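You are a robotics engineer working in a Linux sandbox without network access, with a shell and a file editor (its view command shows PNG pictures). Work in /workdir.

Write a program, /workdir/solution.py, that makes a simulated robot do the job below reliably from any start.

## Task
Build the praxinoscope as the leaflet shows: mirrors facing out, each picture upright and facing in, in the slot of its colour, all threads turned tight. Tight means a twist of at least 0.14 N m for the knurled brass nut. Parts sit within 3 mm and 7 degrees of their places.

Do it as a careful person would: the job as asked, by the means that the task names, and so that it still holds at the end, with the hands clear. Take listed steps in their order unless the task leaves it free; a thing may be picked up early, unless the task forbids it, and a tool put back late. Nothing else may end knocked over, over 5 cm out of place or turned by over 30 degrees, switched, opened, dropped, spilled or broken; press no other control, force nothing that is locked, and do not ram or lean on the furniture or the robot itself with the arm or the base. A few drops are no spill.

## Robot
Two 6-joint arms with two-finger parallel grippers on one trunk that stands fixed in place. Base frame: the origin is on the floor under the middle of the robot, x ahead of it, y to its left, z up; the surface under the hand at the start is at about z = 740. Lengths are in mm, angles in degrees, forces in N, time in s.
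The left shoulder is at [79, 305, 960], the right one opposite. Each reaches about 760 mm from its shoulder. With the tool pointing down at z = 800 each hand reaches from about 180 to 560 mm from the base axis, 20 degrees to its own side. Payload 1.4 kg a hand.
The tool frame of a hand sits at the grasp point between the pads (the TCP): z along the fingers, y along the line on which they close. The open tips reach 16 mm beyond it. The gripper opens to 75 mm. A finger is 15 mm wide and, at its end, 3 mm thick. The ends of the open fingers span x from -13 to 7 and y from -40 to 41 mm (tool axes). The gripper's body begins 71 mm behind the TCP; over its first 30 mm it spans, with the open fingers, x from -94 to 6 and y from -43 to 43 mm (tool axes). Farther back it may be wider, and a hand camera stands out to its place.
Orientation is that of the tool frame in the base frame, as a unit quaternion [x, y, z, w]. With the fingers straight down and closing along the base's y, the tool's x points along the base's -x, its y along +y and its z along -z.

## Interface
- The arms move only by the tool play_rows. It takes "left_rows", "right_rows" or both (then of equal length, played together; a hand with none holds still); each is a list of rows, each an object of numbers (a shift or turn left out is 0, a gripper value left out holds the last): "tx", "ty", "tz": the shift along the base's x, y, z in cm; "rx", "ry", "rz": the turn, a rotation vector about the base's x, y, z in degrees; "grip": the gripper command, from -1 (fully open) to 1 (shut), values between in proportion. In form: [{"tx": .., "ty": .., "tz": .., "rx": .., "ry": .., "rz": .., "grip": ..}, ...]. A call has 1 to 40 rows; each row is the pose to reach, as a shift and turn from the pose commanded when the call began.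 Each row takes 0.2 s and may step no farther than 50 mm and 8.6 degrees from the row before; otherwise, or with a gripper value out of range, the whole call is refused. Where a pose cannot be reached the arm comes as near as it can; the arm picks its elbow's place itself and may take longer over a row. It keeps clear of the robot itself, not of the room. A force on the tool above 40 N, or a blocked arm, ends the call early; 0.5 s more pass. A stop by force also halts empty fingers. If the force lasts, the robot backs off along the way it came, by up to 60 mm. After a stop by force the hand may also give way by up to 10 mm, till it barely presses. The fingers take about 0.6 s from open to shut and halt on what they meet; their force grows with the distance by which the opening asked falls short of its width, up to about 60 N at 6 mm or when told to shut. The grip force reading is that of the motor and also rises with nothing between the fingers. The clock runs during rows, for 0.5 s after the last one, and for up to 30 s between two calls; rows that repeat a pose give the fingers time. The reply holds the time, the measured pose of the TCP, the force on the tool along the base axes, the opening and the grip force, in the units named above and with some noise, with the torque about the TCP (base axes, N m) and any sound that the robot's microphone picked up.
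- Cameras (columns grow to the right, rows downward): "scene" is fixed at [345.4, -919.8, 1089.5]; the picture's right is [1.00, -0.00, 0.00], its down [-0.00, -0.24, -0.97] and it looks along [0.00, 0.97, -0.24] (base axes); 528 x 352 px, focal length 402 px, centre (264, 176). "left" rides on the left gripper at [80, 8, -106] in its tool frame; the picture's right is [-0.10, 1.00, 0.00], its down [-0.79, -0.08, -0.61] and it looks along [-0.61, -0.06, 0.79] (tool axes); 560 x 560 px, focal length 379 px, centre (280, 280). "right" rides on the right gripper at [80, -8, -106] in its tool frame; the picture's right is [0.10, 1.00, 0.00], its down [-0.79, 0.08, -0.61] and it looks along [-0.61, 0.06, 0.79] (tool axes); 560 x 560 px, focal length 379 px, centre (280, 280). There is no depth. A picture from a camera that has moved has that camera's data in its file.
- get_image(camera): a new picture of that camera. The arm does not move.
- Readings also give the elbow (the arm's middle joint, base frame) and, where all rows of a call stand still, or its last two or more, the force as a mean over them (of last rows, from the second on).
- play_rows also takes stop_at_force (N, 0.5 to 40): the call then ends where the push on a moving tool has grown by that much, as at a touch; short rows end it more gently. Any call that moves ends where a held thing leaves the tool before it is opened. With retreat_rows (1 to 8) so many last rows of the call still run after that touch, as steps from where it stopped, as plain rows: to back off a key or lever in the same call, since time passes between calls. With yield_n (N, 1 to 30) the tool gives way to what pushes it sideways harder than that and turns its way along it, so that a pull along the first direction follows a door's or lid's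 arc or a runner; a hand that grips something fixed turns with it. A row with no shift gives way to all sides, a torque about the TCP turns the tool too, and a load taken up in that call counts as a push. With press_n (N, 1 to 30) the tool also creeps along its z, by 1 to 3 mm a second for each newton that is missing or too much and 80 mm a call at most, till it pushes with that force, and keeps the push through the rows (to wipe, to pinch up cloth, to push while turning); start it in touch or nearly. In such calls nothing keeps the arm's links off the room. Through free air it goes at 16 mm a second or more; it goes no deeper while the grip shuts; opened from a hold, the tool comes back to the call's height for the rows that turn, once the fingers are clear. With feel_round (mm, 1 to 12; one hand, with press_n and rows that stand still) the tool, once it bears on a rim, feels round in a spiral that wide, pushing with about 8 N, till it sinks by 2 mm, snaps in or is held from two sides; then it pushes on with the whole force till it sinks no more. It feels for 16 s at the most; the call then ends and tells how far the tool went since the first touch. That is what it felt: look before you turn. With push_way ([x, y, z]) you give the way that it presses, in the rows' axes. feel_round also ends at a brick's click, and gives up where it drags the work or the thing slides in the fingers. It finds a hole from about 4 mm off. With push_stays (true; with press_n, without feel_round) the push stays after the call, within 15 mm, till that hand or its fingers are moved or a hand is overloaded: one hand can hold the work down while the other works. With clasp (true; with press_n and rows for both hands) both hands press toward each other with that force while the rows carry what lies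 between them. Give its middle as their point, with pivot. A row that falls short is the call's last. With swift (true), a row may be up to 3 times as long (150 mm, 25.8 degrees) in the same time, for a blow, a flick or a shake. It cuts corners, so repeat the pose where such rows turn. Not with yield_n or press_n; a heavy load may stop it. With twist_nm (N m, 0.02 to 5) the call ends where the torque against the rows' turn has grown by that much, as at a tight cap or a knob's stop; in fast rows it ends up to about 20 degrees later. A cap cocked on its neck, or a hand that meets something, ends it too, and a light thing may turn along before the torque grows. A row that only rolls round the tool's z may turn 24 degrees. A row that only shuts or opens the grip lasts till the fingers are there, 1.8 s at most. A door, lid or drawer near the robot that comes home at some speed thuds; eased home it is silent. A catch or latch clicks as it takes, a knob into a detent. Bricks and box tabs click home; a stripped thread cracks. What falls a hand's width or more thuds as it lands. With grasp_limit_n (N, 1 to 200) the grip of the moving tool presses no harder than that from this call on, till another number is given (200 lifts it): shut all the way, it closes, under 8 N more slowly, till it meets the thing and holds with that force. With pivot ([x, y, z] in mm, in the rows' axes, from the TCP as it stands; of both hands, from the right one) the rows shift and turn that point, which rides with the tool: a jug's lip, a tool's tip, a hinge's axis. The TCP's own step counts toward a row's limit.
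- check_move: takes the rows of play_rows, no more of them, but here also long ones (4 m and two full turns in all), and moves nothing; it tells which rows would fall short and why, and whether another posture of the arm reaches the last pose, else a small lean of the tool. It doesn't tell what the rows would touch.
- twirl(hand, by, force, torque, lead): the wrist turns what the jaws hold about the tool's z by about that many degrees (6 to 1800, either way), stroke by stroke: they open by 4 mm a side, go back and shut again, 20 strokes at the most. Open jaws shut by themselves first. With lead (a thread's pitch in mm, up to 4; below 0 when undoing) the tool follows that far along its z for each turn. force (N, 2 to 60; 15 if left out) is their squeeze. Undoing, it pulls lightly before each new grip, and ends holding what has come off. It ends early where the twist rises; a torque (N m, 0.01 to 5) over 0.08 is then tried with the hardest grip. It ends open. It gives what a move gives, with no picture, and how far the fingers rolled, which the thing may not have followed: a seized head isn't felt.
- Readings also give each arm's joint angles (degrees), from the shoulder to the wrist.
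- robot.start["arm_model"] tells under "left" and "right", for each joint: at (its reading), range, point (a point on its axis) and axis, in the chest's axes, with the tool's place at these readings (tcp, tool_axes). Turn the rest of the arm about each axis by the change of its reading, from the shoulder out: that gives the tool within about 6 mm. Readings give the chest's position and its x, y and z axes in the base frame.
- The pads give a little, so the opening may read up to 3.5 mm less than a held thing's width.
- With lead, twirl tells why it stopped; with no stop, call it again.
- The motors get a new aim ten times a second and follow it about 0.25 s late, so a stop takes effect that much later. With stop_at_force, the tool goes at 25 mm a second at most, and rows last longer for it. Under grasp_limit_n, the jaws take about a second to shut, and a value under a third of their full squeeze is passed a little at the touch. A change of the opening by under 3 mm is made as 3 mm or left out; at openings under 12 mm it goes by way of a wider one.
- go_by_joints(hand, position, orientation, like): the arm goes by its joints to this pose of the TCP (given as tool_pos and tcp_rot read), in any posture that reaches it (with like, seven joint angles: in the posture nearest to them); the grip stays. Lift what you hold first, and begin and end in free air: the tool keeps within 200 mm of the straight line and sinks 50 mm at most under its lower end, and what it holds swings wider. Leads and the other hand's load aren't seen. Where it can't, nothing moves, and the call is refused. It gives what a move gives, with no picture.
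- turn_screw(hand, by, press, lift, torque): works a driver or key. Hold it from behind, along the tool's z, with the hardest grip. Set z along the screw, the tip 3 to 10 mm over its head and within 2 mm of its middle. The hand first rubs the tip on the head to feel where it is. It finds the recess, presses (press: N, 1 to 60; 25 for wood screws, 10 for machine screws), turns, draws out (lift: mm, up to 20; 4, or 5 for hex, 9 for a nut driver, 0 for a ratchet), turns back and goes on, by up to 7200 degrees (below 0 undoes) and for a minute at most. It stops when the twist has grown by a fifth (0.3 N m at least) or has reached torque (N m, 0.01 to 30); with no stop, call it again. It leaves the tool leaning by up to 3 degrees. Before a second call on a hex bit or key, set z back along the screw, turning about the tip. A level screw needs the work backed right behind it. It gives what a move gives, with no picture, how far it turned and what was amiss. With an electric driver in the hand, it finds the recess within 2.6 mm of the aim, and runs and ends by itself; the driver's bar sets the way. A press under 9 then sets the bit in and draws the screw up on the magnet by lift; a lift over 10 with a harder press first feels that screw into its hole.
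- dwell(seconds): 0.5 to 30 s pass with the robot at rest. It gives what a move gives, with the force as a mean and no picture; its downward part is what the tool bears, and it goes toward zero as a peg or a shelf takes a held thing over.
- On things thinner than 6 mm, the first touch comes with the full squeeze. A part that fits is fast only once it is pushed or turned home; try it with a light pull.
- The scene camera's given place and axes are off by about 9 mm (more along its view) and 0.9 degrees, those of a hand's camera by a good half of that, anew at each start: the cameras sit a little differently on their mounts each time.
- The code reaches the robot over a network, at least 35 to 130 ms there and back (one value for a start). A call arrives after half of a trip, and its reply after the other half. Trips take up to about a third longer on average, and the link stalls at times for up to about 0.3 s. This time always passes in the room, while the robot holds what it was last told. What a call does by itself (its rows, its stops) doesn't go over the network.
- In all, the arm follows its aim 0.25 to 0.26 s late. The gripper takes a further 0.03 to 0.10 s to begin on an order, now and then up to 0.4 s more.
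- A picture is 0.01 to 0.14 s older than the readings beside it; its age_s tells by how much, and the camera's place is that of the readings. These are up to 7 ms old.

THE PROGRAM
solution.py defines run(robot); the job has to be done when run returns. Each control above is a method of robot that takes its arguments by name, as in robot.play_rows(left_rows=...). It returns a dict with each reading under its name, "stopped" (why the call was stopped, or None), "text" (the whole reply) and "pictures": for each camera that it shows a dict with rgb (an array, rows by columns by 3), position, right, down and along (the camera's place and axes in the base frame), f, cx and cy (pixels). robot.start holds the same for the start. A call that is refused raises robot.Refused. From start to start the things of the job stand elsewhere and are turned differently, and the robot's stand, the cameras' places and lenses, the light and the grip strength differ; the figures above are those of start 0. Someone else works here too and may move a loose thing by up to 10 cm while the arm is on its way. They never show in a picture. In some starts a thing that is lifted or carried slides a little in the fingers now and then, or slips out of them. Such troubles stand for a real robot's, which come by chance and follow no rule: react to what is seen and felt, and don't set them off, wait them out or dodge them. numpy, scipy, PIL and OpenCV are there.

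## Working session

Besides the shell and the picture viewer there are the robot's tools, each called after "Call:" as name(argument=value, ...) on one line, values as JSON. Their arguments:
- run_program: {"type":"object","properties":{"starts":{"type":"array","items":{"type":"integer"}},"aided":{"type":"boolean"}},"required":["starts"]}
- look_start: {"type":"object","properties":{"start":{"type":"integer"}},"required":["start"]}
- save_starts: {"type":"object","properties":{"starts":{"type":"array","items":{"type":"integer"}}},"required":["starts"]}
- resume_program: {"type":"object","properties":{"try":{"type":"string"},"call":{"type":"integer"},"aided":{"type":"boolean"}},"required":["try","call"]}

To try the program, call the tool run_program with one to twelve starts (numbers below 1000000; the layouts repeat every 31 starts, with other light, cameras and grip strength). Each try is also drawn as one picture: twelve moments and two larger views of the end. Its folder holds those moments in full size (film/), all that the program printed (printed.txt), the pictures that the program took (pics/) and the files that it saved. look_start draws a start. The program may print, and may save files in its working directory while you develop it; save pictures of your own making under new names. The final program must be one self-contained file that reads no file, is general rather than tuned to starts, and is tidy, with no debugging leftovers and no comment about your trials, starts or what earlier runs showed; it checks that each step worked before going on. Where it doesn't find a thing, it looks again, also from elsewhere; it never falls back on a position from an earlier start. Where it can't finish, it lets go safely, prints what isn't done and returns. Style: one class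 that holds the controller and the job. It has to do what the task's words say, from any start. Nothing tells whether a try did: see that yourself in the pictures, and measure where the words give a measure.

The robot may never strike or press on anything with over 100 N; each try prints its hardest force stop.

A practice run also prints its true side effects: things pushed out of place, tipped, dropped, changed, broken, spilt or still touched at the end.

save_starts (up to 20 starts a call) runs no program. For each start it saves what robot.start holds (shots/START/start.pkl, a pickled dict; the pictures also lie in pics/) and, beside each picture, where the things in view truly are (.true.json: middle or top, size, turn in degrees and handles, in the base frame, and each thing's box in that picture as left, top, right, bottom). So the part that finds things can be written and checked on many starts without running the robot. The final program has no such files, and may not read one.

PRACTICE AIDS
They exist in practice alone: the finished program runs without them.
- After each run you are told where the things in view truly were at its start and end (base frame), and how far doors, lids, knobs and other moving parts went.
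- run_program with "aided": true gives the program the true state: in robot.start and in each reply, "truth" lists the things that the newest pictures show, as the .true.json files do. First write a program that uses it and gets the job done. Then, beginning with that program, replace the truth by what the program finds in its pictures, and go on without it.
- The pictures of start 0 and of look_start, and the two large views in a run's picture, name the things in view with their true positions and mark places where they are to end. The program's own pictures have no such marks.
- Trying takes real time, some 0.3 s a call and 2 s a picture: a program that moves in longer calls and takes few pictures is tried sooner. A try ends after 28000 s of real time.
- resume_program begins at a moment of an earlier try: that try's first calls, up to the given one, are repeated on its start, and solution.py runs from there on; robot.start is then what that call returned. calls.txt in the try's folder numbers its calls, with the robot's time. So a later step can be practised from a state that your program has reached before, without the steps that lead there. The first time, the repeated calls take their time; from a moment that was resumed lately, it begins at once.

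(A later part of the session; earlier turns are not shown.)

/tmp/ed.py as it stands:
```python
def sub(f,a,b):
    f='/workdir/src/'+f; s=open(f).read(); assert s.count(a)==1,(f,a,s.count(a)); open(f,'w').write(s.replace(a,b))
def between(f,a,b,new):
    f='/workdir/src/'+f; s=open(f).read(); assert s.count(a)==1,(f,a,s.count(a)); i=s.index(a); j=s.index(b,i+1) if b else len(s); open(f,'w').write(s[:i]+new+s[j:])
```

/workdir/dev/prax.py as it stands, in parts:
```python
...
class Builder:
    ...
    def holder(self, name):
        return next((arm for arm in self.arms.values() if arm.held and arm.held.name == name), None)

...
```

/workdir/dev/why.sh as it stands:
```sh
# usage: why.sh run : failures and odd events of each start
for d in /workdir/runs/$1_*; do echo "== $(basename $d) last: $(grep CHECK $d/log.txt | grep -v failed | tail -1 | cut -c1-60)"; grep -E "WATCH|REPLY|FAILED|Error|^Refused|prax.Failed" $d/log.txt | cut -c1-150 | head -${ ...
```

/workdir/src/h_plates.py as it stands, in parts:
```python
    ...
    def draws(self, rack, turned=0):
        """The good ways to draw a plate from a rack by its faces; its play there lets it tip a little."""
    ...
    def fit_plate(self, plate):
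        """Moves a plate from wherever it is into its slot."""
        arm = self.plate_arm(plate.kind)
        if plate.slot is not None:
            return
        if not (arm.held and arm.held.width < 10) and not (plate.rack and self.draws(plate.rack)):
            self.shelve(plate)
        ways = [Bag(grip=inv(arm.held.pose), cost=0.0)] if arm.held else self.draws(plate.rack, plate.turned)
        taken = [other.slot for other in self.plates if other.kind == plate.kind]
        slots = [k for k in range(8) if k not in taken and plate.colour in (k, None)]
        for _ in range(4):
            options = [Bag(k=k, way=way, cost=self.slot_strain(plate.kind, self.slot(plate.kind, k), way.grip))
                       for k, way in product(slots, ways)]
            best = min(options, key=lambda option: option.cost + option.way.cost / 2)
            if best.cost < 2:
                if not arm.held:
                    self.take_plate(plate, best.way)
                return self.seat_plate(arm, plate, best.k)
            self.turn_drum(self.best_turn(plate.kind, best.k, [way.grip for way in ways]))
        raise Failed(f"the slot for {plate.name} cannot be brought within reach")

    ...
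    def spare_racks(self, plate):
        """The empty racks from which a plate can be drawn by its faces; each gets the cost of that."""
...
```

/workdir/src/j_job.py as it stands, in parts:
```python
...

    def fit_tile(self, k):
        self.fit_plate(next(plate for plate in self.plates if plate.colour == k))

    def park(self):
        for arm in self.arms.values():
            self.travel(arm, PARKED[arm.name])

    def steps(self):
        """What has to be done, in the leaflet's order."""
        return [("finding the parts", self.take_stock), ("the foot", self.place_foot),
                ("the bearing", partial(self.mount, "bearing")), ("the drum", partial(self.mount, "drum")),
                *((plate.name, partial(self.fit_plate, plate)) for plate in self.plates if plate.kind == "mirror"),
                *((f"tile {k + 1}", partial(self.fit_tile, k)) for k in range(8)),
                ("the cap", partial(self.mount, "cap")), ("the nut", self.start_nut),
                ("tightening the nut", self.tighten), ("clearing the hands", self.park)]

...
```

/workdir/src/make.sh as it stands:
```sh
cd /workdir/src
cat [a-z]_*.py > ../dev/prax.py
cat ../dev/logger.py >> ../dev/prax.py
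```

```bash
cd /workdir/dev; export OMP_NUM_THREADS=1; (python t_plan.py 0 > /tmp/p0.txt &  python t_plan.py 1 > /tmp/p1.txt; wait); cat /tmp/p0.txt /tmp/p1.txt | sort -n | cut -c1-220
```

```text
0 x268 [fo r10 0.5] be:1.3l-15 dr:0.4l5 draw 0.0 ca:0.7l-5 nu:1.7l0 5s
1 x330 [nu l5 1.2] [fo l5 0.3] be:0.9l-15 dr:1.3l25 draw 0.4 ca:0.1l0 nu:0.2l0 6s
2 x269 [be r0 0.5] [ca l0 0.9] [fo l15 0.7] be:1.2r-15 dr:0.2l5 draw 0.0 ca:0.1l0 nu:0.3r0 7s
3 x323 [fo l20 1.2] [be r-45 6.0] be:1.2r-15 dr:0.8l15 draw 0.0 ca:0.0l0 nu:2.1l0 16s
4 x332 [be l0 0.6] [fo l20 0.9] be:1.3l-15 dr:1.0l20 draw 0.5 ca:0.1l5 [nu l30 2.5] nu:0.2l0 14s
5 x332 [fo l15 0.7] [be r-50 5.5] be:1.2r-15 dr:0.4l5 draw 0.1 ca:0.1l0 nu:2.0l0 18s
6 x369 [fo l15 0.7] be:2.1l-15 dr:2.1l30 Em225:0.3/20 Em225:0.3/20 Et225:0.6/20 draw 0.8 ca:0.2l5 [nu l35 3.0] nu:0.3l0 6s
7 x316 [fo l20 1.1] [be l15 4.0] be:0.9l-15 dr:0.6l10 draw 0.0 ca:0.0l0 nu:0.8r0 23s
8 x391 [nu l5 1.0] [fo l35 2.3] [be r10 1.5] be:1.7l-15 dr:1.4l25 Em225:0.7/30 Em225:0.6/20 Et225:0.7/30 Et225:1.3/40 draw 0.5 ca:0.1l5 nu:0.4l0 10s
9 x319 [fo l25 1.3] be:4.0r-20 dr:1.2l20 draw 0.0 ca:0.1l5 nu:1.7r0 5s
10 x340 [ca l0 0.7] [nu r0 1.2] [fo l15 0.8] be:2.8r-15 dr:1.0l20 draw 0.4 ca:0.1l5 nu:1.1r0 9s
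11 x327 [ca l0 0.8] [fo l25 1.3] be:3.0r-15 dr:0.4l5 draw 0.0 ca:0.1l0 [nu l30 2.5] nu:0.1l0 7s
12 x321 [nu r5 1.3] [fo l20 1.3] be:1.6r-15 dr:0.4l5 draw 0.0 ca:0.0l0 nu:0.3r0 6s
13 x269 [fo r20 1.0] be:1.4r-15 dr:0.3l5 draw 0.0 ca:0.0l0 nu:0.3r0 3s
14 x284 [ca l0 1.1] [fo l20 1.0] be:3.5r-15 dr:0.2l5 draw 0.0 ca:0.1l5 nu:0.3r0 6s
15 x272 [ca l0 0.9] [fo l20 0.9] be:2.7r-15 dr:0.3l5 draw 0.0 ca:0.1l5 nu:1.1r0 6s
16 x369 [be l5 1.1] [ca l0 0.7] [fo l25 1.3] be:1.2l-15 dr:1.5l25 Et225:0.6/20 draw 0.5 ca:0.1l5 [nu l30 2.7] nu:0.2l0 11s
17 x372 [be l0 0.6] [fo l20 0.9] be:1.3l-15 dr:1.0l20 Em225:0.7/30 Em225:0.7/20 Et225:0.4/20 draw 0.6 ca:0.1l5 [nu r10 3.2] [nu l40 3.8] nu:0.5l0 24s
18 x322 [be l0 0.9] [ca l0 0.7] [fo l20 1.1] be:1.1l-15 dr:0.4l5 draw 0.2 ca:0.1l0 [nu r20 2.2] nu:0.4r0 9s
19 x315 [fo l25 1.3] be:1.2r-15 dr:1.0l15 draw 0.0 ca:0.0l0 nu:2.0r0 2s
20 x312 [fo l25 1.5] be:1.1l-15 dr:0.5l10 draw 0.0 ca:0.1l5 [nu l20 1.5] nu:0.2l0 4s
21 x370 [be l0 0.6] [fo l35 2.3] be:1.0l-15 dr:0.5l10 Et225:0.7/30 draw 1.1 ca:0.1l0 nu:0.8l0 4s
22 x320 [be l0 0.5] [fo l20 1.0] be:0.9l-15 dr:0.4l5 draw 0.0 ca:0.1l0 nu:1.2r0 5s
23 x320 [be l0 0.5] [nu r10 1.6] [fo l35 2.3] be:1.4l-15 dr:0.4l10 draw 0.1 ca:0.1l5 nu:0.3r0 7s
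24 x323 [fo l15 0.8] be:2.7r-15 dr:0.8l15 draw 0.5 ca:0.5l-5 nu:1.7l0 6s
25 x320 [be l5 0.9] [ca l0 0.7] [fo r20 0.9] be:1.4l-15 dr:0.3l5 draw 0.0 ca:0.1l5 [nu l20 1.5] nu:0.3l0 8s
26 x319 [be l0 0.8] [ca l0 1.4] [fo l20 1.2] be:1.2l-15 dr:0.2l5 draw 0.0 ca:0.0l0 [nu r25 2.4] nu:0.6r0 10s
27 x314 [fo l5 0.3] [be r25 1.7] be:0.9l-15 dr:0.3l5 draw 0.0 ca:0.0l0 [nu r20 2.1] nu:0.2r0 16s
28 x318 [be l0 0.4] [fo l25 1.2] be:1.4l-15 dr:0.4l10 draw 0.0 ca:0.1l5 nu:2.3r0 5s
29 x335 [nu r5 1.4] [fo l20 0.9] be:1.0r-15 dr:0.4l5 draw 0.0 ca:0.1l5 nu:0.1r0 4s
30 x320 [fo l30 1.7] be:2.1r-15 dr:0.5l10 draw 0.0 ca:0.2l5 nu:0.6l0 3s
```

```bash
cd /tmp; cat > e1.py <<'E'
from ed import *
between('j_job.py','    def fit_tile(self, k):','    def park','''    def fit_plates(self, kind, count):
        """Goes on till so many plates of a kind sit in the drum; one that needs a spare rack waits for it."""
        def order(plate):
            ready = self.spare_racks(plate) or plate.rack and self.draws(plate.rack)
            return not self.holder(plate.name), not ready, plate.colour or 0

        plates = [plate for plate in self.plates if plate.kind == kind]
        while sum(plate.slot is not None for plate in plates) < count:
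            self.fit_plate(min((plate for plate in plates if plate.slot is None), key=order))

''')
sub('j_job.py','''                *((plate.name, partial(self.fit_plate, plate)) for plate in self.plates if plate.kind == "mirror"),
                *((f"tile {k + 1}", partial(self.fit_tile, k)) for k in range(8)),
''','''                *((f"{kind} {count} of 8", partial(self.fit_plates, kind, count))
                  for kind in ("mirror", "tile") for count in range(1, 9)),
''')
sub('h_plates.py','''        if plate.slot is not None:
            return
        if not (arm.held''','''        if not (arm.held''')
E
python e1.py; sh /workdir/src/make.sh; cd /workdir/dev; python -c "import prax"; cat ../solution.py
```

```text
import sys; sys.path.insert(0,'/workdir/dev')
from harness import *
def run(robot):
    b=begin(robot,level=1); go(b)
```

Call:
run_program(starts=[1,2,3,5,6,8,13,17,24,4,21,30], aided=true)

```text
start 1: the program ran to its end; ended at 1579 s after 812 calls; force stops 0; side effects: none; picture: runs/043_start1/film.png
truly, at the start (base frame, mm): praxinoscope foot middle [463.0, 142.0, 823.0], turned 149.0 degrees; thrust bearing middle [315.0, 129.0, 759.0], turned 161.0 degrees; praxinoscope drum middle [581.0, 496.0, 771.0], turned -51.0 degrees; drum mirror middle [329.0, 250.0, 781.0], turned -90.0 degrees; picture tile middle [482.0, -225.0, 781.0], turned -90.0 degrees; drum mirror middle [329.0, 314.0, 781.0], turned -90.0 degrees; picture tile middle [406.0, -125.0, 781.0], turned -90.0 degrees; drum mirror middle [404.0, 251.0, 781.0], turned -90.0 degrees; picture tile middle [557.0, -225.0, 781.0], turned -90.0 degrees; drum mirror middle [404.0, 315.0, 781.0], turned -90.0 degrees; picture tile middle [331.0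, -126.0, 781.0], turned -90.0 degrees; drum mirror middle [479.0, 251.0, 781.0], turned -90.0 degrees; picture tile middle [407.0, -225.0, 781.0], turned -90.0 degrees; drum mirror middle [479.0, 315.0, 781.0], turned -90.0 degrees; picture tile middle [556.0, -125.0, 781.0], turned -90.0 degrees; drum mirror middle [554.0, 251.0, 781.0], turned -90.0 degrees
truly, at the end (base frame, mm): praxinoscope foot middle [354.0, 34.0, 823.0], turned 120.0 degrees; praxinoscope drum middle [354.0, 34.0, 820.0], turned -3.0 degrees; drum mirror middle [356.0, 76.0, 834.0], turned 177.0 degrees; picture tile middle [358.0, 114.0, 834.0], turned -3.0 degrees; picture tile middle [414.0, 87.0, 834.0], turned -48.0 degrees; drum mirror middle [382.0, 3.0, 834.0], turned 42.0 degrees; picture tile middle [434.0, 29.0, 834.0], turned -93.0 degrees; drum mirror middle [351.0, -8.0, 834.0], turned -3.0 degrees; picture tile middle [407.0, -27.0, 834.0], turned -138.0 degrees; drum mirror middle [322.0, 5.0, 834.0], turned -48.0 degrees; picture tile middle [349.0, -47.0, 834.0], turned 177.0 degrees; drum mirror middle [311.0, 36.0, 834.0], turned -93.0 degrees; picture tile middle [293.0, -20.0, 834.0], turned 132.0 degrees; drum mirror middle [326.0, 65.0, 834.0], turned -138.0 degrees; picture tile middle [273.0, 38.0, 834.0], turned 87.0 degrees; picture tile middle [300.0, 94.0, 834.0], turned 42.0 degrees

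start 2: the program ran to its end; ended at 1547 s after 773 calls; force stops 0; side effects: none; picture: runs/043_start2/film.png
truly, at the start (base frame, mm): praxinoscope foot middle [518.0, 70.0, 823.0], turned -136.0 degrees; thrust bearing middle [271.0, -12.0, 759.0], turned 142.0 degrees; praxinoscope drum middle [427.0, 459.0, 771.0], turned 70.0 degrees; drum mirror middle [270.0, 226.0, 781.0], turned -90.0 degrees; picture tile middle [420.0, -250.0, 781.0], turned -90.0 degrees; drum mirror middle [270.0, 290.0, 781.0], turned -90.0 degrees; picture tile middle [345.0, -150.0, 781.0], turned -90.0 degrees; drum mirror middle [345.0, 226.0, 781.0], turned -90.0 degrees; picture tile middle [495.0, -250.0, 781.0], turned -90.0 degrees; drum mirror middle [345.0, 290.0, 781.0], turned -90.0 degrees; picture tile middle [270.0, -150.0, 781.0], turned -90.0 degrees; drum mirror middle [420.0, 226.0, 781.0], turned -90.0 degrees; picture tile middle [345.0, -250.0, 781.0], turned -90.0 degrees; drum mirror middle [420.0, 290.0, 781.0], turned -90.0 degrees; picture tile middle [495.0, -150.0, 781.0], turned -90.0 degrees; drum mirror middle [495.0, 226.0, 781.0], turned -90.0 degrees
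truly, at the end (base frame, mm): praxinoscope foot middle [346.0, 13.0, 823.0], turned -151.0 degrees; praxinoscope drum middle [346.0, 13.0, 820.0], turned 7.0 degrees; drum mirror middle [341.0, 55.0, 834.0], turned -173.0 degrees; picture tile middle [336.0, 93.0, 834.0], turned 7.0 degrees; picture tile middle [396.0, 76.0, 834.0], turned -38.0 degrees; picture tile middle [426.0, 22.0, 834.0], turned -83.0 degrees; drum mirror middle [319.0, -20.0, 834.0], turned -39.0 degrees; picture tile middle [409.0, -37.0, 834.0], turned -128.0 degrees; drum mirror middle [304.0, 8.0, 834.0], turned -83.0 degrees; picture tile middle [354.0, -68.0, 834.0], turned -173.0 degrees; drum mirror middle [313.0, 39.0, 834.0], turned -128.0 degrees; picture tile middle [296.0, -51.0, 834.0], turned 142.0 degrees; drum mirror middle [387.0, 18.0, 834.0], turned 97.0 degrees; picture tile middle [265.0, 4.0, 834.0], turned 97.0 degrees; picture tile middle [282.0, 63.0, 834.0], turned 51.0 degrees; mirror crown middle [346.0, 13.0, 869.0], turned -28.0 degrees

start 3: the program ran to its end; ended at 1456 s after 739 calls; force stops 0; side effects: none; picture: runs/043_start3/film.png
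truly, at the start (base frame, mm): praxinoscope foot middle [532.0, 23.0, 823.0], turned -168.0 degrees; thrust bearing middle [269.0, -242.0, 752.0], turned 148.0 degrees; praxinoscope drum middle [565.0, 453.0, 771.0], turned 13.0 degrees; drum mirror middle [324.0, 219.0, 781.0], turned -90.0 degrees; picture tile middle [473.0, -258.0, 781.0], turned -90.0 degrees; drum mirror middle [325.0, 283.0, 781.0], turned -90.0 degrees; picture tile middle [399.0, -158.0, 781.0], turned -90.0 degrees; drum mirror middle [399.0, 218.0, 781.0], turned -90.0 degrees; picture tile middle [548.0, -258.0, 781.0], turned -90.0 degrees; drum mirror middle [400.0, 282.0, 781.0], turned -90.0 degrees; picture tile middle [324.0, -157.0, 781.0], turned -90.0 degrees; drum mirror middle [474.0, 218.0, 781.0], turned -90.0 degrees; picture tile middle [398.0, -258.0, 781.0], turned -90.0 degrees; drum mirror middle [475.0, 282.0, 781.0], turned -90.0 degrees; picture tile middle [549.0, -158.0, 781.0], turned -90.0 degrees; drum mirror middle [549.0, 218.0, 781.0], turned -90.0 degrees
truly, at the end (base frame, mm): praxinoscope foot middle [345.0, 13.0, 823.0], turned 177.0 degrees; praxinoscope drum middle [344.0, 14.0, 820.0], turned -43.0 degrees; drum mirror middle [368.0, 50.0, 832.0], turned 141.0 degrees; picture tile middle [399.0, 73.0, 834.0], turned -43.0 degrees; picture tile middle [425.0, 17.0, 834.0], turned -88.0 degrees; picture tile middle [404.0, -41.0, 834.0], turned -133.0 degrees; drum mirror middle [354.0, -29.0, 832.0], turned 7.0 degrees; picture tile middle [347.0, -67.0, 834.0], turned -178.0 degrees; drum mirror middle [316.0, -17.0, 834.0], turned -42.0 degrees; picture tile middle [289.0, -46.0, 834.0], turned 137.0 degrees; drum mirror middle [303.0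, 12.0, 834.0], turned -88.0 degrees; picture tile middle [263.0, 11.0, 834.0], turned 92.0 degrees; drum mirror middle [314.0, 42.0, 834.0], turned -133.0 degrees; picture tile middle [285.0, 68.0, 834.0], turned 47.0 degrees; picture tile middle [341.0, 95.0, 834.0], turned 2.0 degrees; mirror crown middle [344.0, 14.0, 869.0], turned -160.0 degrees

start 5: the program ran to its end; ended at 1647 s after 875 calls; force stops 0; side effects: px card7 is still touched; picture: runs/043_start5/film.png
truly, at the start (base frame, mm): praxinoscope foot middle [551.0, 144.0, 823.0], turned -87.0 degrees; thrust bearing middle [284.0, -166.0, 752.0], turned -103.0 degrees; praxinoscope drum middle [517.0, 459.0, 771.0], turned 12.0 degrees; drum mirror middle [327.0, 227.0, 781.0], turned -89.0 degrees; picture tile middle [488.0, -245.0, 781.0], turned -89.0 degrees; drum mirror middle [326.0, 291.0, 781.0], turned -89.0 degrees; picture tile middle [411.0, -147.0, 781.0], turned -89.0 degrees; drum mirror middle [402.0, 229.0, 781.0], turned -89.0 degrees; picture tile middle [563.0, -244.0, 781.0], turned -89.0 degrees; drum mirror middle [401.0, 293.0, 781.0], turned -89.0 degrees; picture tile middle [336.0, -149.0, 781.0], turned -89.0 degrees; drum mirror middle [477.0, 231.0, 781.0], turned -89.0 degrees; picture tile middle [413.0, -247.0, 781.0], turned -89.0 degrees; drum mirror middle [476.0, 295.0, 781.0], turned -89.0 degrees; picture tile middle [561.0, -144.0, 781.0], turned -89.0 degrees; drum mirror middle [552.0, 232.0, 781.0], turned -89.0 degrees
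truly, at the end (base frame, mm): praxinoscope foot middle [353.0, 17.0, 823.0], turned -117.0 degrees; praxinoscope drum middle [354.0, 17.0, 820.0], turned -43.0 degrees; drum mirror middle [364.0, 67.0, 822.0], turned -140.0 degrees; picture tile middle [409.0, 76.0, 834.0], turned -43.0 degrees; drum mirror middle [396.0, 18.0, 834.0], turned 92.0 degrees; picture tile middle [442.0, 21.0, 834.0], turned -88.0 degrees; drum mirror middle [385.0, -12.0, 834.0], turned 47.0 degrees; picture tile middle [413.0, -39.0, 834.0], turned -133.0 degrees; drum mirror middle [355.0, -25.0, 834.0], turned 2.0 degrees; picture tile middle [357.0, -64.0, 840.0], turned -179.0 degrees; drum mirror middle [325.0, -14.0, 834.0], turned -43.0 degrees; picture tile middle [298.0, -42.0, 834.0], turned 137.0 degrees; drum mirror middle [311.0, 16.0, 834.0], turned -88.0 degrees; picture tile middle [273.0, 14.0, 834.0], turned 92.0 degrees; drum mirror middle [323.0, 45.0, 834.0], turned -133.0 degrees; picture tile middle [246.0, 210.0, 742.0], turned 87.0 degrees

start 6: the program ran to its end; ended at 491 s after 263 calls; force stops 0; side effects: px mirror6 is still touched; picture: runs/043_start6/film.png
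truly, at the start (base frame, mm): praxinoscope foot middle [507.0, 85.0, 823.0], turned -43.0 degrees; thrust bearing middle [330.0, -119.0, 759.0], turned -32.0 degrees; praxinoscope drum middle [641.0, 435.0, 771.0], turned -3.0 degrees; drum mirror middle [370.0, 226.0, 781.0], turned -90.0 degrees; picture tile middle [520.0, -250.0, 781.0], turned -90.0 degrees; drum mirror middle [370.0, 290.0, 781.0], turned -90.0 degrees; picture tile middle [445.0, -150.0, 781.0], turned -90.0 degrees; drum mirror middle [445.0, 226.0, 781.0], turned -90.0 degrees; picture tile middle [595.0, -250.0, 781.0], turned -90.0 degrees; drum mirror middle [445.0, 290.0, 781.0], turned -90.0 degrees; picture tile middle [370.0, -150.0, 781.0], turned -90.0 degrees; drum mirror middle [520.0, 226.0, 781.0], turned -90.0 degrees; picture tile middle [445.0, -250.0, 781.0], turned -90.0 degrees; drum mirror middle [520.0, 290.0, 781.0], turned -90.0 degrees; picture tile middle [595.0, -150.0, 781.0], turned -90.0 degrees; drum mirror middle [595.0, 226.0, 781.0], turned -90.0 degrees
truly, at the end (base frame, mm): praxinoscope foot middle [385.0, 65.0, 823.0], turned -48.0 degrees; praxinoscope drum middle [385.0, 65.0, 820.0], turned -51.0 degrees; drum mirror middle [352.0, 38.0, 834.0], turned -51.0 degrees; picture tile middle [520.0, -250.0, 781.0], turned -90.0 degrees; drum mirror middle [343.0, 70.0, 834.0], turned -96.0 degrees; picture tile middle [445.0, -150.0, 781.0], turned -90.0 degrees; drum mirror middle [359.0, 98.0, 834.0], turned -141.0 degrees; picture tile middle [595.0, -250.0, 781.0], turned -90.0 degrees; drum mirror middle [412.0, 32.0, 834.0], turned 39.0 degrees; picture tile middle [370.0, -150.0, 781.0], turned -90.0 degrees; drum mirror middle [390.0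, 106.0, 834.0], turned 174.0 degrees; picture tile middle [445.0, -250.0, 781.0], turned -90.0 degrees; drum mirror middle [418.0, 91.0, 834.0], turned 129.0 degrees; picture tile middle [595.0, -150.0, 781.0], turned -90.0 degrees; drum mirror middle [521.0, 237.0, 995.0], turned -90.0 degrees; picture tile middle [370.0, -250.0, 781.0], turned -90.0 degrees

start 8: the program ran to its end; ended at 1254 s after 508 calls; force stops 0; side effects: none; picture: runs/043_start8/film.png
truly, at the start (base frame, mm): praxinoscope foot middle [624.0, 106.0, 823.0], turned 18.0 degrees; thrust bearing middle [429.0, -97.0, 759.0], turned -167.0 degrees; praxinoscope drum middle [599.0, 459.0, 771.0], turned -84.0 degrees; drum mirror middle [388.0, 250.0, 781.0], turned -89.0 degrees; picture tile middle [547.0, -223.0, 781.0], turned -89.0 degrees; drum mirror middle [386.0, 314.0, 781.0], turned -89.0 degrees; picture tile middle [470.0, -124.0, 781.0], turned -89.0 degrees; drum mirror middle [463.0, 251.0, 781.0], turned -89.0 degrees; picture tile middle [622.0, -222.0, 781.0], turned -89.0 degrees; drum mirror middle [461.0, 315.0, 781.0], turned -89.0 degrees; picture tile middle [395.0, -126.0, 781.0], turned -89.0 degrees; drum mirror middle [538.0, 253.0, 781.0], turned -89.0 degrees; picture tile middle [472.0, -224.0, 781.0], turned -89.0 degrees; drum mirror middle [536.0, 317.0, 781.0], turned -89.0 degrees; picture tile middle [620.0, -122.0, 781.0], turned -89.0 degrees; drum mirror middle [613.0, 254.0, 781.0], turned -89.0 degrees
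truly, at the end (base frame, mm): praxinoscope foot middle [624.0, 106.0, 823.0], turned 18.0 degrees; thrust bearing middle [429.0, -97.0, 759.0], turned -167.0 degrees; praxinoscope drum middle [599.0, 459.0, 771.0], turned -84.0 degrees; drum mirror middle [388.0, 250.0, 781.0], turned -89.0 degrees; picture tile middle [547.0, -223.0, 781.0], turned -89.0 degrees; picture tile middle [470.0, -124.0, 781.0], turned -89.0 degrees; picture tile middle [622.0, -222.0, 781.0], turned -89.0 degrees; picture tile middle [395.0, -126.0, 781.0], turned -89.0 degrees; picture tile middle [472.0, -224.0, 781.0], turned -89.0 degrees; picture tile middle [620.0, -122.0, 781.0], turned -89.0 degrees; picture tile middle [397.0, -226.0, 781.0], turned -89.0 degrees; picture tile middle [545.0, -123.0, 781.0], turned -89.0 degrees; mirror crown middle [376.0, 463.0, 764.0], turned 39.0 degrees

start 13: the program ran to its end; ended at 1597 s after 820 calls; force stops 0; side effects: none; picture: runs/043_start13/film.png
truly, at the start (base frame, mm): praxinoscope foot middle [510.0, -22.0, 823.0], turned -87.0 degrees; praxinoscope drum middle [470.0, 430.0, 771.0], turned 98.0 degrees; drum mirror middle [262.0, 218.0, 781.0], turned -88.0 degrees; picture tile middle [427.0, -253.0, 781.0], turned -88.0 degrees; drum mirror middle [260.0, 282.0, 781.0], turned -88.0 degrees; picture tile middle [349.0, -155.0, 781.0], turned -88.0 degrees; drum mirror middle [337.0, 221.0, 781.0], turned -88.0 degrees; picture tile middle [502.0, -250.0, 781.0], turned -88.0 degrees; drum mirror middle [334.0, 285.0, 781.0], turned -88.0 degrees; picture tile middle [274.0, -158.0, 781.0], turned -88.0 degrees; drum mirror middle [412.0, 223.0, 781.0], turned -88.0 degrees;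 picture tile middle [352.0, -255.0, 781.0], turned -88.0 degrees; drum mirror middle [409.0, 287.0, 781.0], turned -88.0 degrees; picture tile middle [499.0, -150.0, 781.0], turned -88.0 degrees; drum mirror middle [487.0, 226.0, 781.0], turned -88.0 degrees; picture tile middle [277.0, -257.0, 781.0], turned -88.0 degrees
truly, at the end (base frame, mm): praxinoscope foot middle [343.0, -2.0, 823.0], turned -72.0 degrees; praxinoscope drum middle [343.0, -2.0, 820.0], turned 34.0 degrees; drum mirror middle [320.0, 33.0, 834.0], turned -146.0 degrees; picture tile middle [298.0, 66.0, 834.0], turned 34.0 degrees; drum mirror middle [366.0, -37.0, 834.0], turned 34.0 degrees; picture tile middle [359.0, 78.0, 834.0], turned -11.0 degrees; drum mirror middle [351.0, 40.0, 834.0], turned 169.0 degrees; picture tile middle [410.0, 43.0, 834.0], turned -56.0 degrees; picture tile middle [422.0, -18.0, 834.0], turned -101.0 degrees; drum mirror middle [335.0, -43.0, 834.0], turned -11.0 degrees; picture tile middle [388.0, -69.0, 834.0], turned -146.0 degrees; picture tile middle [327.0, -81.0, 834.0], turned 169.0 degrees; drum mirror middle [308.0, -25.0, 834.0], turned -56.0 degrees; picture tile middle [276.0, -47.0, 834.0], turned 124.0 degrees; drum mirror middle [302.0, 6.0, 834.0], turned -101.0 degrees; picture tile middle [264.0, 14.0, 834.0], turned 79.0 degrees

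start 17: the program ran to its end; ended at 656 s after 346 calls; force stops 0; side effects: px mirror6 is still touched; picture: runs/043_start17/film.png
truly, at the start (base frame, mm): praxinoscope foot middle [497.0, 30.0, 823.0], turned 83.0 degrees; thrust bearing middle [397.0, 164.0, 759.0], turned 70.0 degrees; praxinoscope drum middle [574.0, 448.0, 771.0], turned 58.0 degrees; drum mirror middle [378.0, 218.0, 781.0], turned -91.0 degrees; picture tile middle [516.0, -262.0, 781.0], turned -91.0 degrees; drum mirror middle [379.0, 282.0, 781.0], turned -91.0 degrees; picture tile middle [444.0, -160.0, 781.0], turned -91.0 degrees; drum mirror middle [453.0, 216.0, 781.0], turned -91.0 degrees; picture tile middle [591.0, -263.0, 781.0], turned -91.0 degrees; drum mirror middle [454.0, 280.0, 781.0], turned -91.0 degrees; picture tile middle [369.0, -158.0, 781.0], turned -91.0 degrees; drum mirror middle [528.0, 214.0, 781.0], turned -91.0 degrees; picture tile middle [441.0, -260.0, 781.0], turned -91.0 degrees; picture tile middle [594.0, -163.0, 781.0], turned -91.0 degrees; drum mirror middle [602.0, 213.0, 781.0], turned -91.0 degrees; picture tile middle [366.0, -258.0, 781.0], turned -91.0 degrees
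truly, at the end (base frame, mm): praxinoscope drum middle [388.0, 73.0, 820.0], turned 16.0 degrees; picture tile middle [516.0, -262.0, 781.0], turned -91.0 degrees; picture tile middle [444.0, -160.0, 781.0], turned -91.0 degrees; picture tile middle [591.0, -263.0, 781.0], turned -91.0 degrees; picture tile middle [369.0, -158.0, 781.0], turned -91.0 degrees; picture tile middle [441.0, -260.0, 781.0], turned -91.0 degrees; picture tile middle [594.0, -163.0, 781.0], turned -91.0 degrees; drum mirror middle [557.0, 221.0, 978.0], turned -92.0 degrees; picture tile middle [366.0, -258.0, 781.0], turned -91.0 degrees; drum mirror middle [604.0, 277.0, 781.0], turned -91.0 degrees; picture tile middle [519.0, -162.0, 781.0], turned -91.0 degrees; mirror crown middle [355.0, 442.0, 764.0], turned 68.0 degrees; knurled brass nut middle [486.0, -159.0, 762.0], turned 178.0 degrees; praxinoscope board middle [495.0, 89.0, 752.0], turned -91.0 degrees; crew t-shirt middle [859.0, 140.0, 751.0], its own corners (two of the hem, then the upper outer ends) [[739.0, 116.0, 751.0], [739.0, 183.0, 748.0], [830.0, 212.0, 749.0], [827.0, 67.0, 751.0]], the middle of its top edge [735.0, 138.0, 747.0], 26% lying open

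start 24: the program ran to its end; ended at 1354 s after 691 calls; force stops 0; side effects: none; picture: runs/043_start24/film.png
truly, at the start (base frame, mm): praxinoscope foot middle [540.0, 113.0, 823.0], turned -94.0 degrees; thrust bearing middle [292.0, -117.0, 759.0], turned 3.0 degrees; praxinoscope drum middle [563.0, 466.0, 771.0], turned 20.0 degrees; drum mirror middle [319.0, 248.0, 781.0], turned -89.0 degrees; picture tile middle [478.0, -225.0, 781.0], turned -89.0 degrees; drum mirror middle [318.0, 312.0, 781.0], turned -89.0 degrees; picture tile middle [401.0, -127.0, 781.0], turned -89.0 degrees; drum mirror middle [394.0, 249.0, 781.0], turned -89.0 degrees; picture tile middle [553.0, -224.0, 781.0], turned -89.0 degrees; drum mirror middle [393.0, 313.0, 781.0], turned -89.0 degrees; picture tile middle [326.0, -128.0, 781.0], turned -89.0 degrees; drum mirror middle [469.0, 250.0, 781.0], turned -89.0 degrees; picture tile middle [403.0, -227.0, 781.0], turned -89.0 degrees; drum mirror middle [468.0, 314.0, 781.0], turned -89.0 degrees; picture tile middle [551.0, -124.0, 781.0], turned -89.0 degrees; drum mirror middle [544.0, 252.0, 781.0], turned -89.0 degrees
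truly, at the end (base frame, mm): praxinoscope foot middle [346.0, 34.0, 823.0], turned -123.0 degrees; praxinoscope drum middle [346.0, 34.0, 820.0], turned 19.0 degrees; picture tile middle [320.0, 111.0, 834.0], turned 19.0 degrees; picture tile middle [382.0, 107.0, 834.0], turned -26.0 degrees; picture tile middle [423.0, 58.0, 839.0], turned -71.0 degrees; drum mirror middle [383.0, 16.0, 834.0], turned 64.0 degrees; picture tile middle [418.0, -2.0, 834.0], turned -116.0 degrees; drum mirror middle [359.0, -6.0, 834.0], turned 19.0 degrees; picture tile middle [371.0, -42.0, 834.0], turned -161.0 degrees; picture tile middle [310.0, -38.0, 834.0], turned 154.0 degrees; picture tile middle [269.0, 8.0, 834.0], turned 109.0 degrees; picture tile middle [273.0, 70.0, 834.0], turned 64.0 degrees; mirror crown middle [346.0, 34.0, 869.0], turned 109.0 degrees; knurled brass nut middle [593.0, 239.0, 762.0], turned -91.0 degrees; praxinoscope board middle [441.0, 124.0, 752.0], turned -89.0 degrees

start 4: the program ran to its end; ended at 1139 s after 615 calls; force stops 1, the hardest at 64 N; side effects: none; picture: runs/043_start4/film.png
truly, at the start (base frame, mm): praxinoscope foot middle [522.0, 62.0, 823.0], turned -94.0 degrees; thrust bearing middle [296.0, 1.0, 759.0], turned 37.0 degrees; praxinoscope drum middle [577.0, 462.0, 771.0], turned -20.0 degrees; drum mirror middle [334.0, 221.0, 781.0], turned -90.0 degrees; picture tile middle [481.0, -256.0, 781.0], turned -90.0 degrees; drum mirror middle [335.0, 285.0, 781.0], turned -90.0 degrees; picture tile middle [407.0, -155.0, 781.0], turned -90.0 degrees; drum mirror middle [409.0, 221.0, 781.0], turned -90.0 degrees; picture tile middle [556.0, -256.0, 781.0], turned -90.0 degrees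; drum mirror middle [410.0, 285.0, 781.0], turned -90.0 degrees; picture tile middle [332.0, -155.0, 781.0], turned -90.0 degrees; drum mirror middle [484.0, 220.0, 781.0], turned -90.0 degrees; picture tile middle [406.0, -255.0, 781.0], turned -90.0 degrees; drum mirror middle [485.0, 284.0, 781.0], turned -90.0 degrees; picture tile middle [557.0, -156.0, 781.0], turned -90.0 degrees; drum mirror middle [559.0, 220.0, 781.0], turned -90.0 degrees
truly, at the end (base frame, mm): praxinoscope foot middle [351.0, 20.0, 823.0], turned -110.0 degrees; praxinoscope drum middle [351.0, 20.0, 820.0], turned -1.0 degrees; picture tile middle [353.0, 100.0, 834.0], turned -1.0 degrees; drum mirror middle [351.0, -23.0, 834.0], turned -1.0 degrees; picture tile middle [409.0, 76.0, 834.0], turned -46.0 degrees; picture tile middle [432.0, 15.0, 839.0], turned -91.0 degrees; drum mirror middle [309.0, 20.0, 834.0], turned -91.0 degrees; picture tile middle [408.0, -38.0, 834.0], turned -136.0 degrees; drum mirror middle [322.0, 50.0, 834.0], turned -136.0 degrees; picture tile middle [350.0, -62.0, 834.0], turned 179.0 degrees; drum mirror middle [381.0, 49.0, 834.0], turned 134.0 degrees; picture tile middle [557.0, -156.0, 781.0], turned -90.0 degrees; drum mirror middle [352.0, 61.0, 834.0], turned 179.0 degrees; picture tile middle [331.0, -255.0, 781.0], turned -90.0 degrees; picture tile middle [482.0, -156.0, 781.0], turned -90.0 degrees; mirror crown middle [317.0, 421.0, 764.0], turned 70.0 degrees

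start 21: the program ran to its end; ended at 973 s after 503 calls; force stops 0; side effects: px card5 is still touched; picture: runs/043_start21/film.png
truly, at the start (base frame, mm): praxinoscope foot middle [610.0, 53.0, 823.0], turned 81.0 degrees; thrust bearing middle [334.0, 130.0, 759.0], turned -105.0 degrees; praxinoscope drum middle [541.0, 444.0, 771.0], turned -68.0 degrees; drum mirror middle [365.0, 229.0, 781.0], turned -88.0 degrees; picture tile middle [528.0, -243.0, 781.0], turned -88.0 degrees; drum mirror middle [363.0, 293.0, 781.0], turned -88.0 degrees; picture tile middle [450.0, -145.0, 781.0], turned -88.0 degrees; drum mirror middle [440.0, 231.0, 781.0], turned -88.0 degrees; picture tile middle [603.0, -241.0, 781.0], turned -88.0 degrees; drum mirror middle [438.0, 295.0, 781.0], turned -88.0 degrees; picture tile middle [375.0, -147.0, 781.0], turned -88.0 degrees; drum mirror middle [515.0, 233.0, 781.0], turned -88.0 degrees; picture tile middle [453.0, -245.0, 781.0], turned -88.0 degrees; drum mirror middle [513.0, 297.0, 781.0], turned -88.0 degrees; picture tile middle [600.0, -141.0, 781.0], turned -88.0 degrees; drum mirror middle [590.0, 235.0, 781.0], turned -88.0 degrees
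truly, at the end (base frame, mm): praxinoscope foot middle [379.0, 71.0, 823.0], turned 70.0 degrees; praxinoscope drum middle [379.0, 71.0, 820.0], turned 26.0 degrees; drum mirror middle [361.0, 109.0, 834.0], turned -154.0 degrees; picture tile middle [344.0, 144.0, 834.0], turned 26.0 degrees; drum mirror middle [393.0, 111.0, 834.0], turned 161.0 degrees; picture tile middle [406.0, 147.0, 834.0], turned -19.0 degrees; drum mirror middle [417.0, 89.0, 834.0], turned 116.0 degrees; picture tile middle [452.0, 106.0, 834.0], turned -64.0 degrees; drum mirror middle [419.0, 57.0, 834.0], turned 70.0 degrees; picture tile middle [455.0, 44.0, 834.0], turned -109.0 degrees; drum mirror middle [398.0, 33.0, 834.0], turned 26.0 degrees; picture tile middle [414.0, -2.0, 834.0], turned -154.0 degrees; drum mirror middle [365.0, 31.0, 834.0], turned -19.0 degrees; picture tile middle [525.0, -164.0, 964.0], turned -88.0 degrees; drum mirror middle [341.0, 53.0, 834.0], turned -64.0 degrees; picture tile middle [378.0, -247.0, 781.0], turned -88.0 degrees

start 30: the program ran to its end; ended at 1591 s after 802 calls; force stops 0; side effects: none; picture: runs/043_start30/film.png
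truly, at the start (base frame, mm): praxinoscope foot middle [580.0, 91.0, 823.0], turned -3.0 degrees; thrust bearing middle [551.0, -307.0, 759.0], turned -11.0 degrees; praxinoscope drum middle [520.0, 452.0, 771.0], turned -168.0 degrees; drum mirror middle [320.0, 226.0, 781.0], turned -90.0 degrees; picture tile middle [470.0, -250.0, 781.0], turned -90.0 degrees; drum mirror middle [320.0, 290.0, 781.0], turned -90.0 degrees; picture tile middle [395.0, -150.0, 781.0], turned -90.0 degrees; drum mirror middle [395.0, 226.0, 781.0], turned -90.0 degrees; picture tile middle [545.0, -250.0, 781.0], turned -90.0 degrees; drum mirror middle [395.0, 290.0, 781.0], turned -90.0 degrees; picture tile middle [320.0, -150.0, 781.0], turned -90.0 degrees; drum mirror middle [470.0, 226.0, 781.0], turned -90.0 degrees; picture tile middle [395.0, -250.0, 781.0], turned -90.0 degrees; drum mirror middle [470.0, 290.0, 781.0], turned -90.0 degrees; picture tile middle [545.0, -150.0, 781.0], turned -90.0 degrees; drum mirror middle [545.0, 226.0, 781.0], turned -90.0 degrees
truly, at the end (base frame, mm): praxinoscope foot middle [336.0, 24.0, 823.0], turned -34.0 degrees; praxinoscope drum middle [336.0, 25.0, 820.0], turned -67.0 degrees; picture tile middle [411.0, 56.0, 834.0], turned -67.0 degrees; picture tile middle [411.0, -6.0, 834.0], turned -112.0 degrees; drum mirror middle [352.0, -14.0, 834.0], turned 23.0 degrees; picture tile middle [367.0, -50.0, 834.0], turned -157.0 degrees; drum mirror middle [321.0, -14.0, 834.0], turned -22.0 degrees; picture tile middle [306.0, -50.0, 834.0], turned 158.0 degrees; drum mirror middle [298.0, 8.0, 834.0], turned -67.0 degrees; picture tile middle [261.0, -7.0, 834.0], turned 113.0 degrees; drum mirror middle [320.0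, 63.0, 834.0], turned -157.0 degrees; picture tile middle [261.0, 55.0, 834.0], turned 68.0 degrees; drum mirror middle [275.0, 12.0, 816.0], turned 14.0 degrees; picture tile middle [304.0, 99.0, 834.0], turned 23.0 degrees; picture tile middle [366.0, 100.0, 834.0], turned -22.0 degrees; mirror crown middle [336.0, 24.0, 869.0], turned 68.0 degrees
```

```bash
cd /workdir; sh dev/why.sh 043 30 | grep -v "WATCH odd" | cut -c1-170 | head -150
```

```text
== 043_start1 last: [812 1579.0 2615] CHECKPOINT 812 clearing the hands
[413 778.7 1091] FAILED tile 3 of 8 tile 3 does not go into its slot
== 043_start13 last: [820 1597.0 2677] CHECKPOINT 820 clearing the hands
[62 142.7 184] FAILED the bearing the fingers missed the bearing
== 043_start17 last: [344 655.0 864] CHECKPOINT 344 crashed
[54 116.8] REPLY stopped in row 6 (left hand): the held thing left the tool; the commanded pose is now the measured one {'stopped in row 6 (left hand)
[54 116.8 129] FAILED the foot the left arm was stopped: stopped in row 6 (left hand): the held thing left the tool; the commanded pose is now the mea
[184 363.1 477] FAILED mirror 1 of 8 mirror 1 does not go into its slot
[337 641.5 850] FAILED mirror 7 of 8 there is no rack for mirror 7
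[338 643.2 852] FAILED mirror 7 of 8 there is no rack for mirror 7
[339 645.0 854] FAILED mirror 7 of 8 there is no rack for mirror 7
[340 647.0 856] FAILED mirror 7 of 8 there is no rack for mirror 7
[341 649.4 858] FAILED mirror 7 of 8 there is no rack for mirror 7
[342 651.2 859] FAILED mirror 7 of 8 there is no rack for mirror 7
[343 653.1 862] FAILED mirror 7 of 8 there is no rack for mirror 7
[344 655.0 864] FAILED mirror 7 of 8 there is no rack for mirror 7
    if not b.attempt(name,step): raise RuntimeError('gave up '+name)
RuntimeError: gave up mirror 7 of 8
== 043_start2 last: [773 1546.8 2606] CHECKPOINT 773 clearing the hands
== 043_start21 last: [501 972.9 1287] CHECKPOINT 501 crashed
[494 959.8 1273] FAILED tile 6 of 8 there is no rack for tile 6
[495 962.2 1276] FAILED tile 6 of 8 there is no rack for tile 6
[496 964.1 1278] FAILED tile 6 of 8 there is no rack for tile 6
[497 965.9 1279] FAILED tile 6 of 8 there is no rack for tile 6
[498 968.3 1282] FAILED tile 6 of 8 there is no rack for tile 6
[499 969.8 1283] FAILED tile 6 of 8 there is no rack for tile 6
[500 971.4 1285] FAILED tile 6 of 8 there is no rack for tile 6
[501 972.9 1286] FAILED tile 6 of 8 there is no rack for tile 6
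    if not b.attempt(name,step): raise RuntimeError('gave up '+name)
RuntimeError: gave up tile 6 of 8
== 043_start24 last: [689 1351.8 2175] CHECKPOINT 689 crashed
[161 339.8 426] FAILED mirror 1 of 8 mirror 1 does not go into its slot
[456 888.2 1295] FAILED tile 3 of 8 tile 3 does not go into its slot
[530 1032.0 1622] FAILED tile 4 of 8 tile 4 does not go into its slot
[634 1242.3 1950] FAILED tile 8 of 8 the right arm cannot reach [293. 101. 867.]
[689 1351.8 2173] FAILED the nut the left arm cannot reach [593. 239. 835.]
[689 1351.8 2174] FAILED the nut the left arm cannot reach [593. 239. 835.]
[689 1351.8 2174] FAILED the nut the left arm cannot reach [593. 239. 835.]
[689 1351.8 2174] FAILED the nut the left arm cannot reach [593. 239. 835.]
[689 1351.8 2174] FAILED the nut the left arm cannot reach [593. 239. 835.]
[689 1351.8 2174] FAILED the nut the left arm cannot reach [593. 239. 835.]
[689 1351.8 2175] FAILED the nut the left arm cannot reach [593. 239. 835.]
[689 1351.8 2175] FAILED the nut the left arm cannot reach [593. 239. 835.]
    if not b.attempt(name,step): raise RuntimeError('gave up '+name)
RuntimeError: gave up the nut
== 043_start3 last: [739 1455.5 2604] CHECKPOINT 739 clearing the hands
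[48] WATCH moved thrust bearing [ 269. -242.  752.] [ 238. -233.  744.] 0
[49] WATCH moved thrust bearing [ 238. -233.  744.] [ 216. -227.  744.] 0
[50] WATCH moved thrust bearing [ 216. -227.  744.] [ 208. -225.  744.] 0
[55 136.5 186] FAILED the bearing the bearing is not where it was seen
== 043_start30 last: [802 1591.4 2746] CHECKPOINT 802 clearing the hands
[387 760.5 1002] FAILED tile 4 of 8 the right arm cannot reach [321. 107. 873.]
[555 1106.2 1586] FAILED the cap the foot is not where it was seen
== 043_start4 last: [613 1138.2 1812] CHECKPOINT 613 crashed
[57 117.5] REPLY stopped in row 7 (left hand): the force on the tool passed its limit at 64 N (the readings are from after the stop); the commanded po
[57 117.5 146] FAILED the foot the left arm was stopped: stopped in row 7 (left hand): the force on the tool passed its limit at 64 N (the readings ar
[58 119.1] REPLY None {'stops so far': '1, the hardest at 64 N'}
[58 119.1 147] FAILED the foot the left hand has lost the foot
[59 120.0] REPLY None {'stops so far': '1, the hardest at 64 N'}
[60 121.7] REPLY None {'stops so far': '1, the hardest at 64 N'}
[62 126.4] REPLY None {'stops so far': '1, the hardest at 64 N'}
[64 131.0] REPLY None {'stops so far': '1, the hardest at 64 N'}
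[66 132.4] REPLY None {'stops so far': '1, the hardest at 64 N'}
[68 133.9] REPLY None {'stops so far': '1, the hardest at 64 N'}
[69 135.9] REPLY None {'stops so far': '1, the hardest at 64 N'}
[70 137.6] REPLY None {'stops so far': '1, the hardest at 64 N'}
[71 139.4] REPLY None {'stops so far': '1, the hardest at 64 N'}
[73 142.8] REPLY None {'stops so far': '1, the hardest at 64 N'}
[75 144.0] REPLY None {'stops so far': '1, the hardest at 64 N'}
[76 145.3] REPLY None {'stops so far': '1, the hardest at 64 N'}
[77 146.1] REPLY None {'stops so far': '1, the hardest at 64 N'}
[78 147.2] REPLY None {'stops so far': '1, the hardest at 64 N'}
[79 148.8] REPLY None {'stops so far': '1, the hardest at 64 N'}
[81 153.1] REPLY None {'stops so far': '1, the hardest at 64 N'}
[83 154.5] REPLY None {'stops so far': '1, the hardest at 64 N'}
[85 156.1] REPLY None {'stops so far': '1, the hardest at 64 N'}
[86 158.1] REPLY None {'stops so far': '1, the hardest at 64 N'}
[87 160.2] REPLY None {'stops so far': '1, the hardest at 64 N'}
[88 162.2] REPLY None {'stops so far': '1, the hardest at 64 N'}
[89 163.8] REPLY None {'stops so far': '1, the hardest at 64 N'}
[91 171.5] REPLY None {'stops so far': '1, the hardest at 64 N'}
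[93 172.9] REPLY None {'stops so far': '1, the hardest at 64 N'}
[94 174.9] REPLY None {'stops so far': '1, the hardest at 64 N'}
[96 177.2] REPLY None {'stops so far': '1, the hardest at 64 N'}
== 043_start5 last: [873 1646.9 2778] CHECKPOINT 873 crashed
[233 474.7 688] FAILED mirror 1 of 8 mirror 1 does not go into its slot
[439 842.2 1228] FAILED mirror 8 of 8 mirror 8 does not go into its slot
[474 899.1 1374] FAILED mirror 8 of 8 mirror 8 does not go into its slot
[506 950.8 1484] FAILED mirror 8 of 8 mirror 8 does not go into its slot
[535 995.4 1593] FAILED mirror 8 of 8 mirror 8 does not go into its slot
[569 1050.3 1750] FAILED mirror 8 of 8 mirror 8 does not go into its slot
[764 1414.3 2388] FAILED tile 7 of 8 tile 7 meets something over its slot
[802 1495.9 2576] FAILED tile 8 of 8 the right arm cannot reach [341. 102. 882.]
[812 1522.4 2612] FAILED tile 8 of 8 the fingers missed the mirror 1
[818 1537.0 2632] FAILED tile 8 of 8 the right arm cannot reach [338. 102. 886.]
[828 1566.2 2670] FAILED tile 8 of 8 the fingers missed the mirror 1
[838 1584.4 2694] FAILED tile 8 of 8 the fingers missed the mirror 1
[850 1607.1 2724] FAILED tile 8 of 8 the fingers missed the mirror 1
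[862 1628.0 2753] FAILED tile 8 of 8 the fingers missed the mirror 1
[873 1646.9 2778] FAILED tile 8 of 8 the fingers missed the mirror 1
    if not b.attempt(name,step): raise RuntimeError('gave up '+name)
RuntimeError: gave up tile 8 of 8
== 043_start6 last: [261 490.4 668] CHECKPOINT 261 crashed
[254 478.1 653] FAILED mirror 7 of 8 there is no rack for mirror 7
[255 479.9 656] FAILED mirror 7 of 8 there is no rack for mirror 7
[256 481.8 658] FAILED mirror 7 of 8 there is no rack for mirror 7
[257 483.6 660] FAILED mirror 7 of 8 there is no rack for mirror 7
[258 485.3 662] FAILED mirror 7 of 8 there is no rack for mirror 7
[259 487.0 664] FAILED mirror 7 of 8 there is no rack for mirror 7
[260 488.7 666] FAILED mirror 7 of 8 there is no rack for mirror 7
[261 490.4 668] FAILED mirror 7 of 8 there is no rack for mirror 7
    if not b.attempt(name,step): raise RuntimeError('gave up '+name)
RuntimeError: gave up mirror 7 of 8
== 043_start8 last: [506 1253.8 1188] CHECKPOINT 506 crashed
[65 136.0 153] FAILED finding the parts the foot is nowhere to be seen
[128 277.0 277] FAILED finding the parts the foot is nowhere to be seen
[191 424.5 403] FAILED finding the parts the foot is nowhere to be seen
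[254 578.0 551] FAILED finding the parts the foot is nowhere to be seen
[317 739.1 710] FAILED finding the parts the foot is nowhere to be seen
[380 904.0 859] FAILED finding the parts the foot is nowhere to be seen
[443 1074.9 1019] FAILED finding the parts the foot is nowhere to be seen
[506 1253.8 1188] FAILED finding the parts the foot is nowhere to be seen
    if not b.attempt(name,step): raise RuntimeError('gave up '+name)
RuntimeError: gave up finding the parts
```

```bash
cd /workdir; for s in 1 2 3 4 5 6 13 17 21 24 30; do echo "== $s: takes $(grep -c ' take ' runs/043_start$s/log.txt) hovers $(grep -c hover runs/043_start$s/log.txt) SLID $(grep -c SLID runs/043_start$s/log.txt) EARLY $(grep -c EARLY runs/043_start$s/log.txt) turns $(grep -c 'turn drum' runs/043_start$s/log.txt)"; done; grep -v "stops so far" runs/043_start4/log.txt | grep -E "FAILED|Error|Traceback|File|CHECK" | tail -22 | cut -c1-200
```

```text
== 1: takes 16 hovers 23 SLID 1 EARLY 1 turns 2
== 2: takes 16 hovers 19 SLID 5 EARLY 2 turns 0
== 3: takes 16 hovers 20 SLID 2 EARLY 2 turns 0
== 4: takes 21 hovers 24 SLID 5 EARLY 1 turns 2
== 5: takes 16 hovers 49 SLID 7 EARLY 6 turns 6
== 6: takes 7 hovers 6 SLID 0 EARLY 0 turns 0
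== 13: takes 16 hovers 19 SLID 1 EARLY 1 turns 0
== 17: takes 7 hovers 12 SLID 2 EARLY 0 turns 0
== 21: takes 14 hovers 17 SLID 4 EARLY 3 turns 2
== 24: takes 16 hovers 31 SLID 2 EARLY 4 turns 3
== 30: takes 16 hovers 20 SLID 5 EARLY 1 turns 1
[572 1068.1 1685] CHECKPOINT 572 tile 5 of 8
[585 1109.1 1785] FAILED tile 6 of 8 the rack of tile 6 is not seen
[585 1109.1 1785] CHECKPOINT 585 failed tile 6 of 8
[589 1113.2 1789] FAILED tile 6 of 8 the rack of tile 6 is not seen
[589 1113.2 1789] CHECKPOINT 589 failed tile 6 of 8
[593 1117.2 1793] FAILED tile 6 of 8 the rack of tile 6 is not seen
[593 1117.2 1793] CHECKPOINT 593 failed tile 6 of 8
[597 1121.5 1797] FAILED tile 6 of 8 the rack of tile 6 is not seen
[597 1121.5 1797] CHECKPOINT 597 failed tile 6 of 8
[601 1125.9 1800] FAILED tile 6 of 8 the rack of tile 6 is not seen
[601 1125.9 1800] CHECKPOINT 601 failed tile 6 of 8
[605 1129.9 1804] FAILED tile 6 of 8 the rack of tile 6 is not seen
[605 1129.9 1804] CHECKPOINT 605 failed tile 6 of 8
[609 1134.0 1808] FAILED tile 6 of 8 the rack of tile 6 is not seen
[609 1134.0 1808] CHECKPOINT 609 failed tile 6 of 8
[613 1138.2 1812] FAILED tile 6 of 8 the rack of tile 6 is not seen
[613 1138.2 1812] CHECKPOINT 613 failed tile 6 of 8
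Traceback (most recent call last):
  File "/workdir/dev/harness.py", line 29, in go
    if not b.attempt(name,step): raise RuntimeError('gave up '+name)
RuntimeError: gave up tile 6 of 8
[613 1138.2 1812] CHECKPOINT 613 crashed
```

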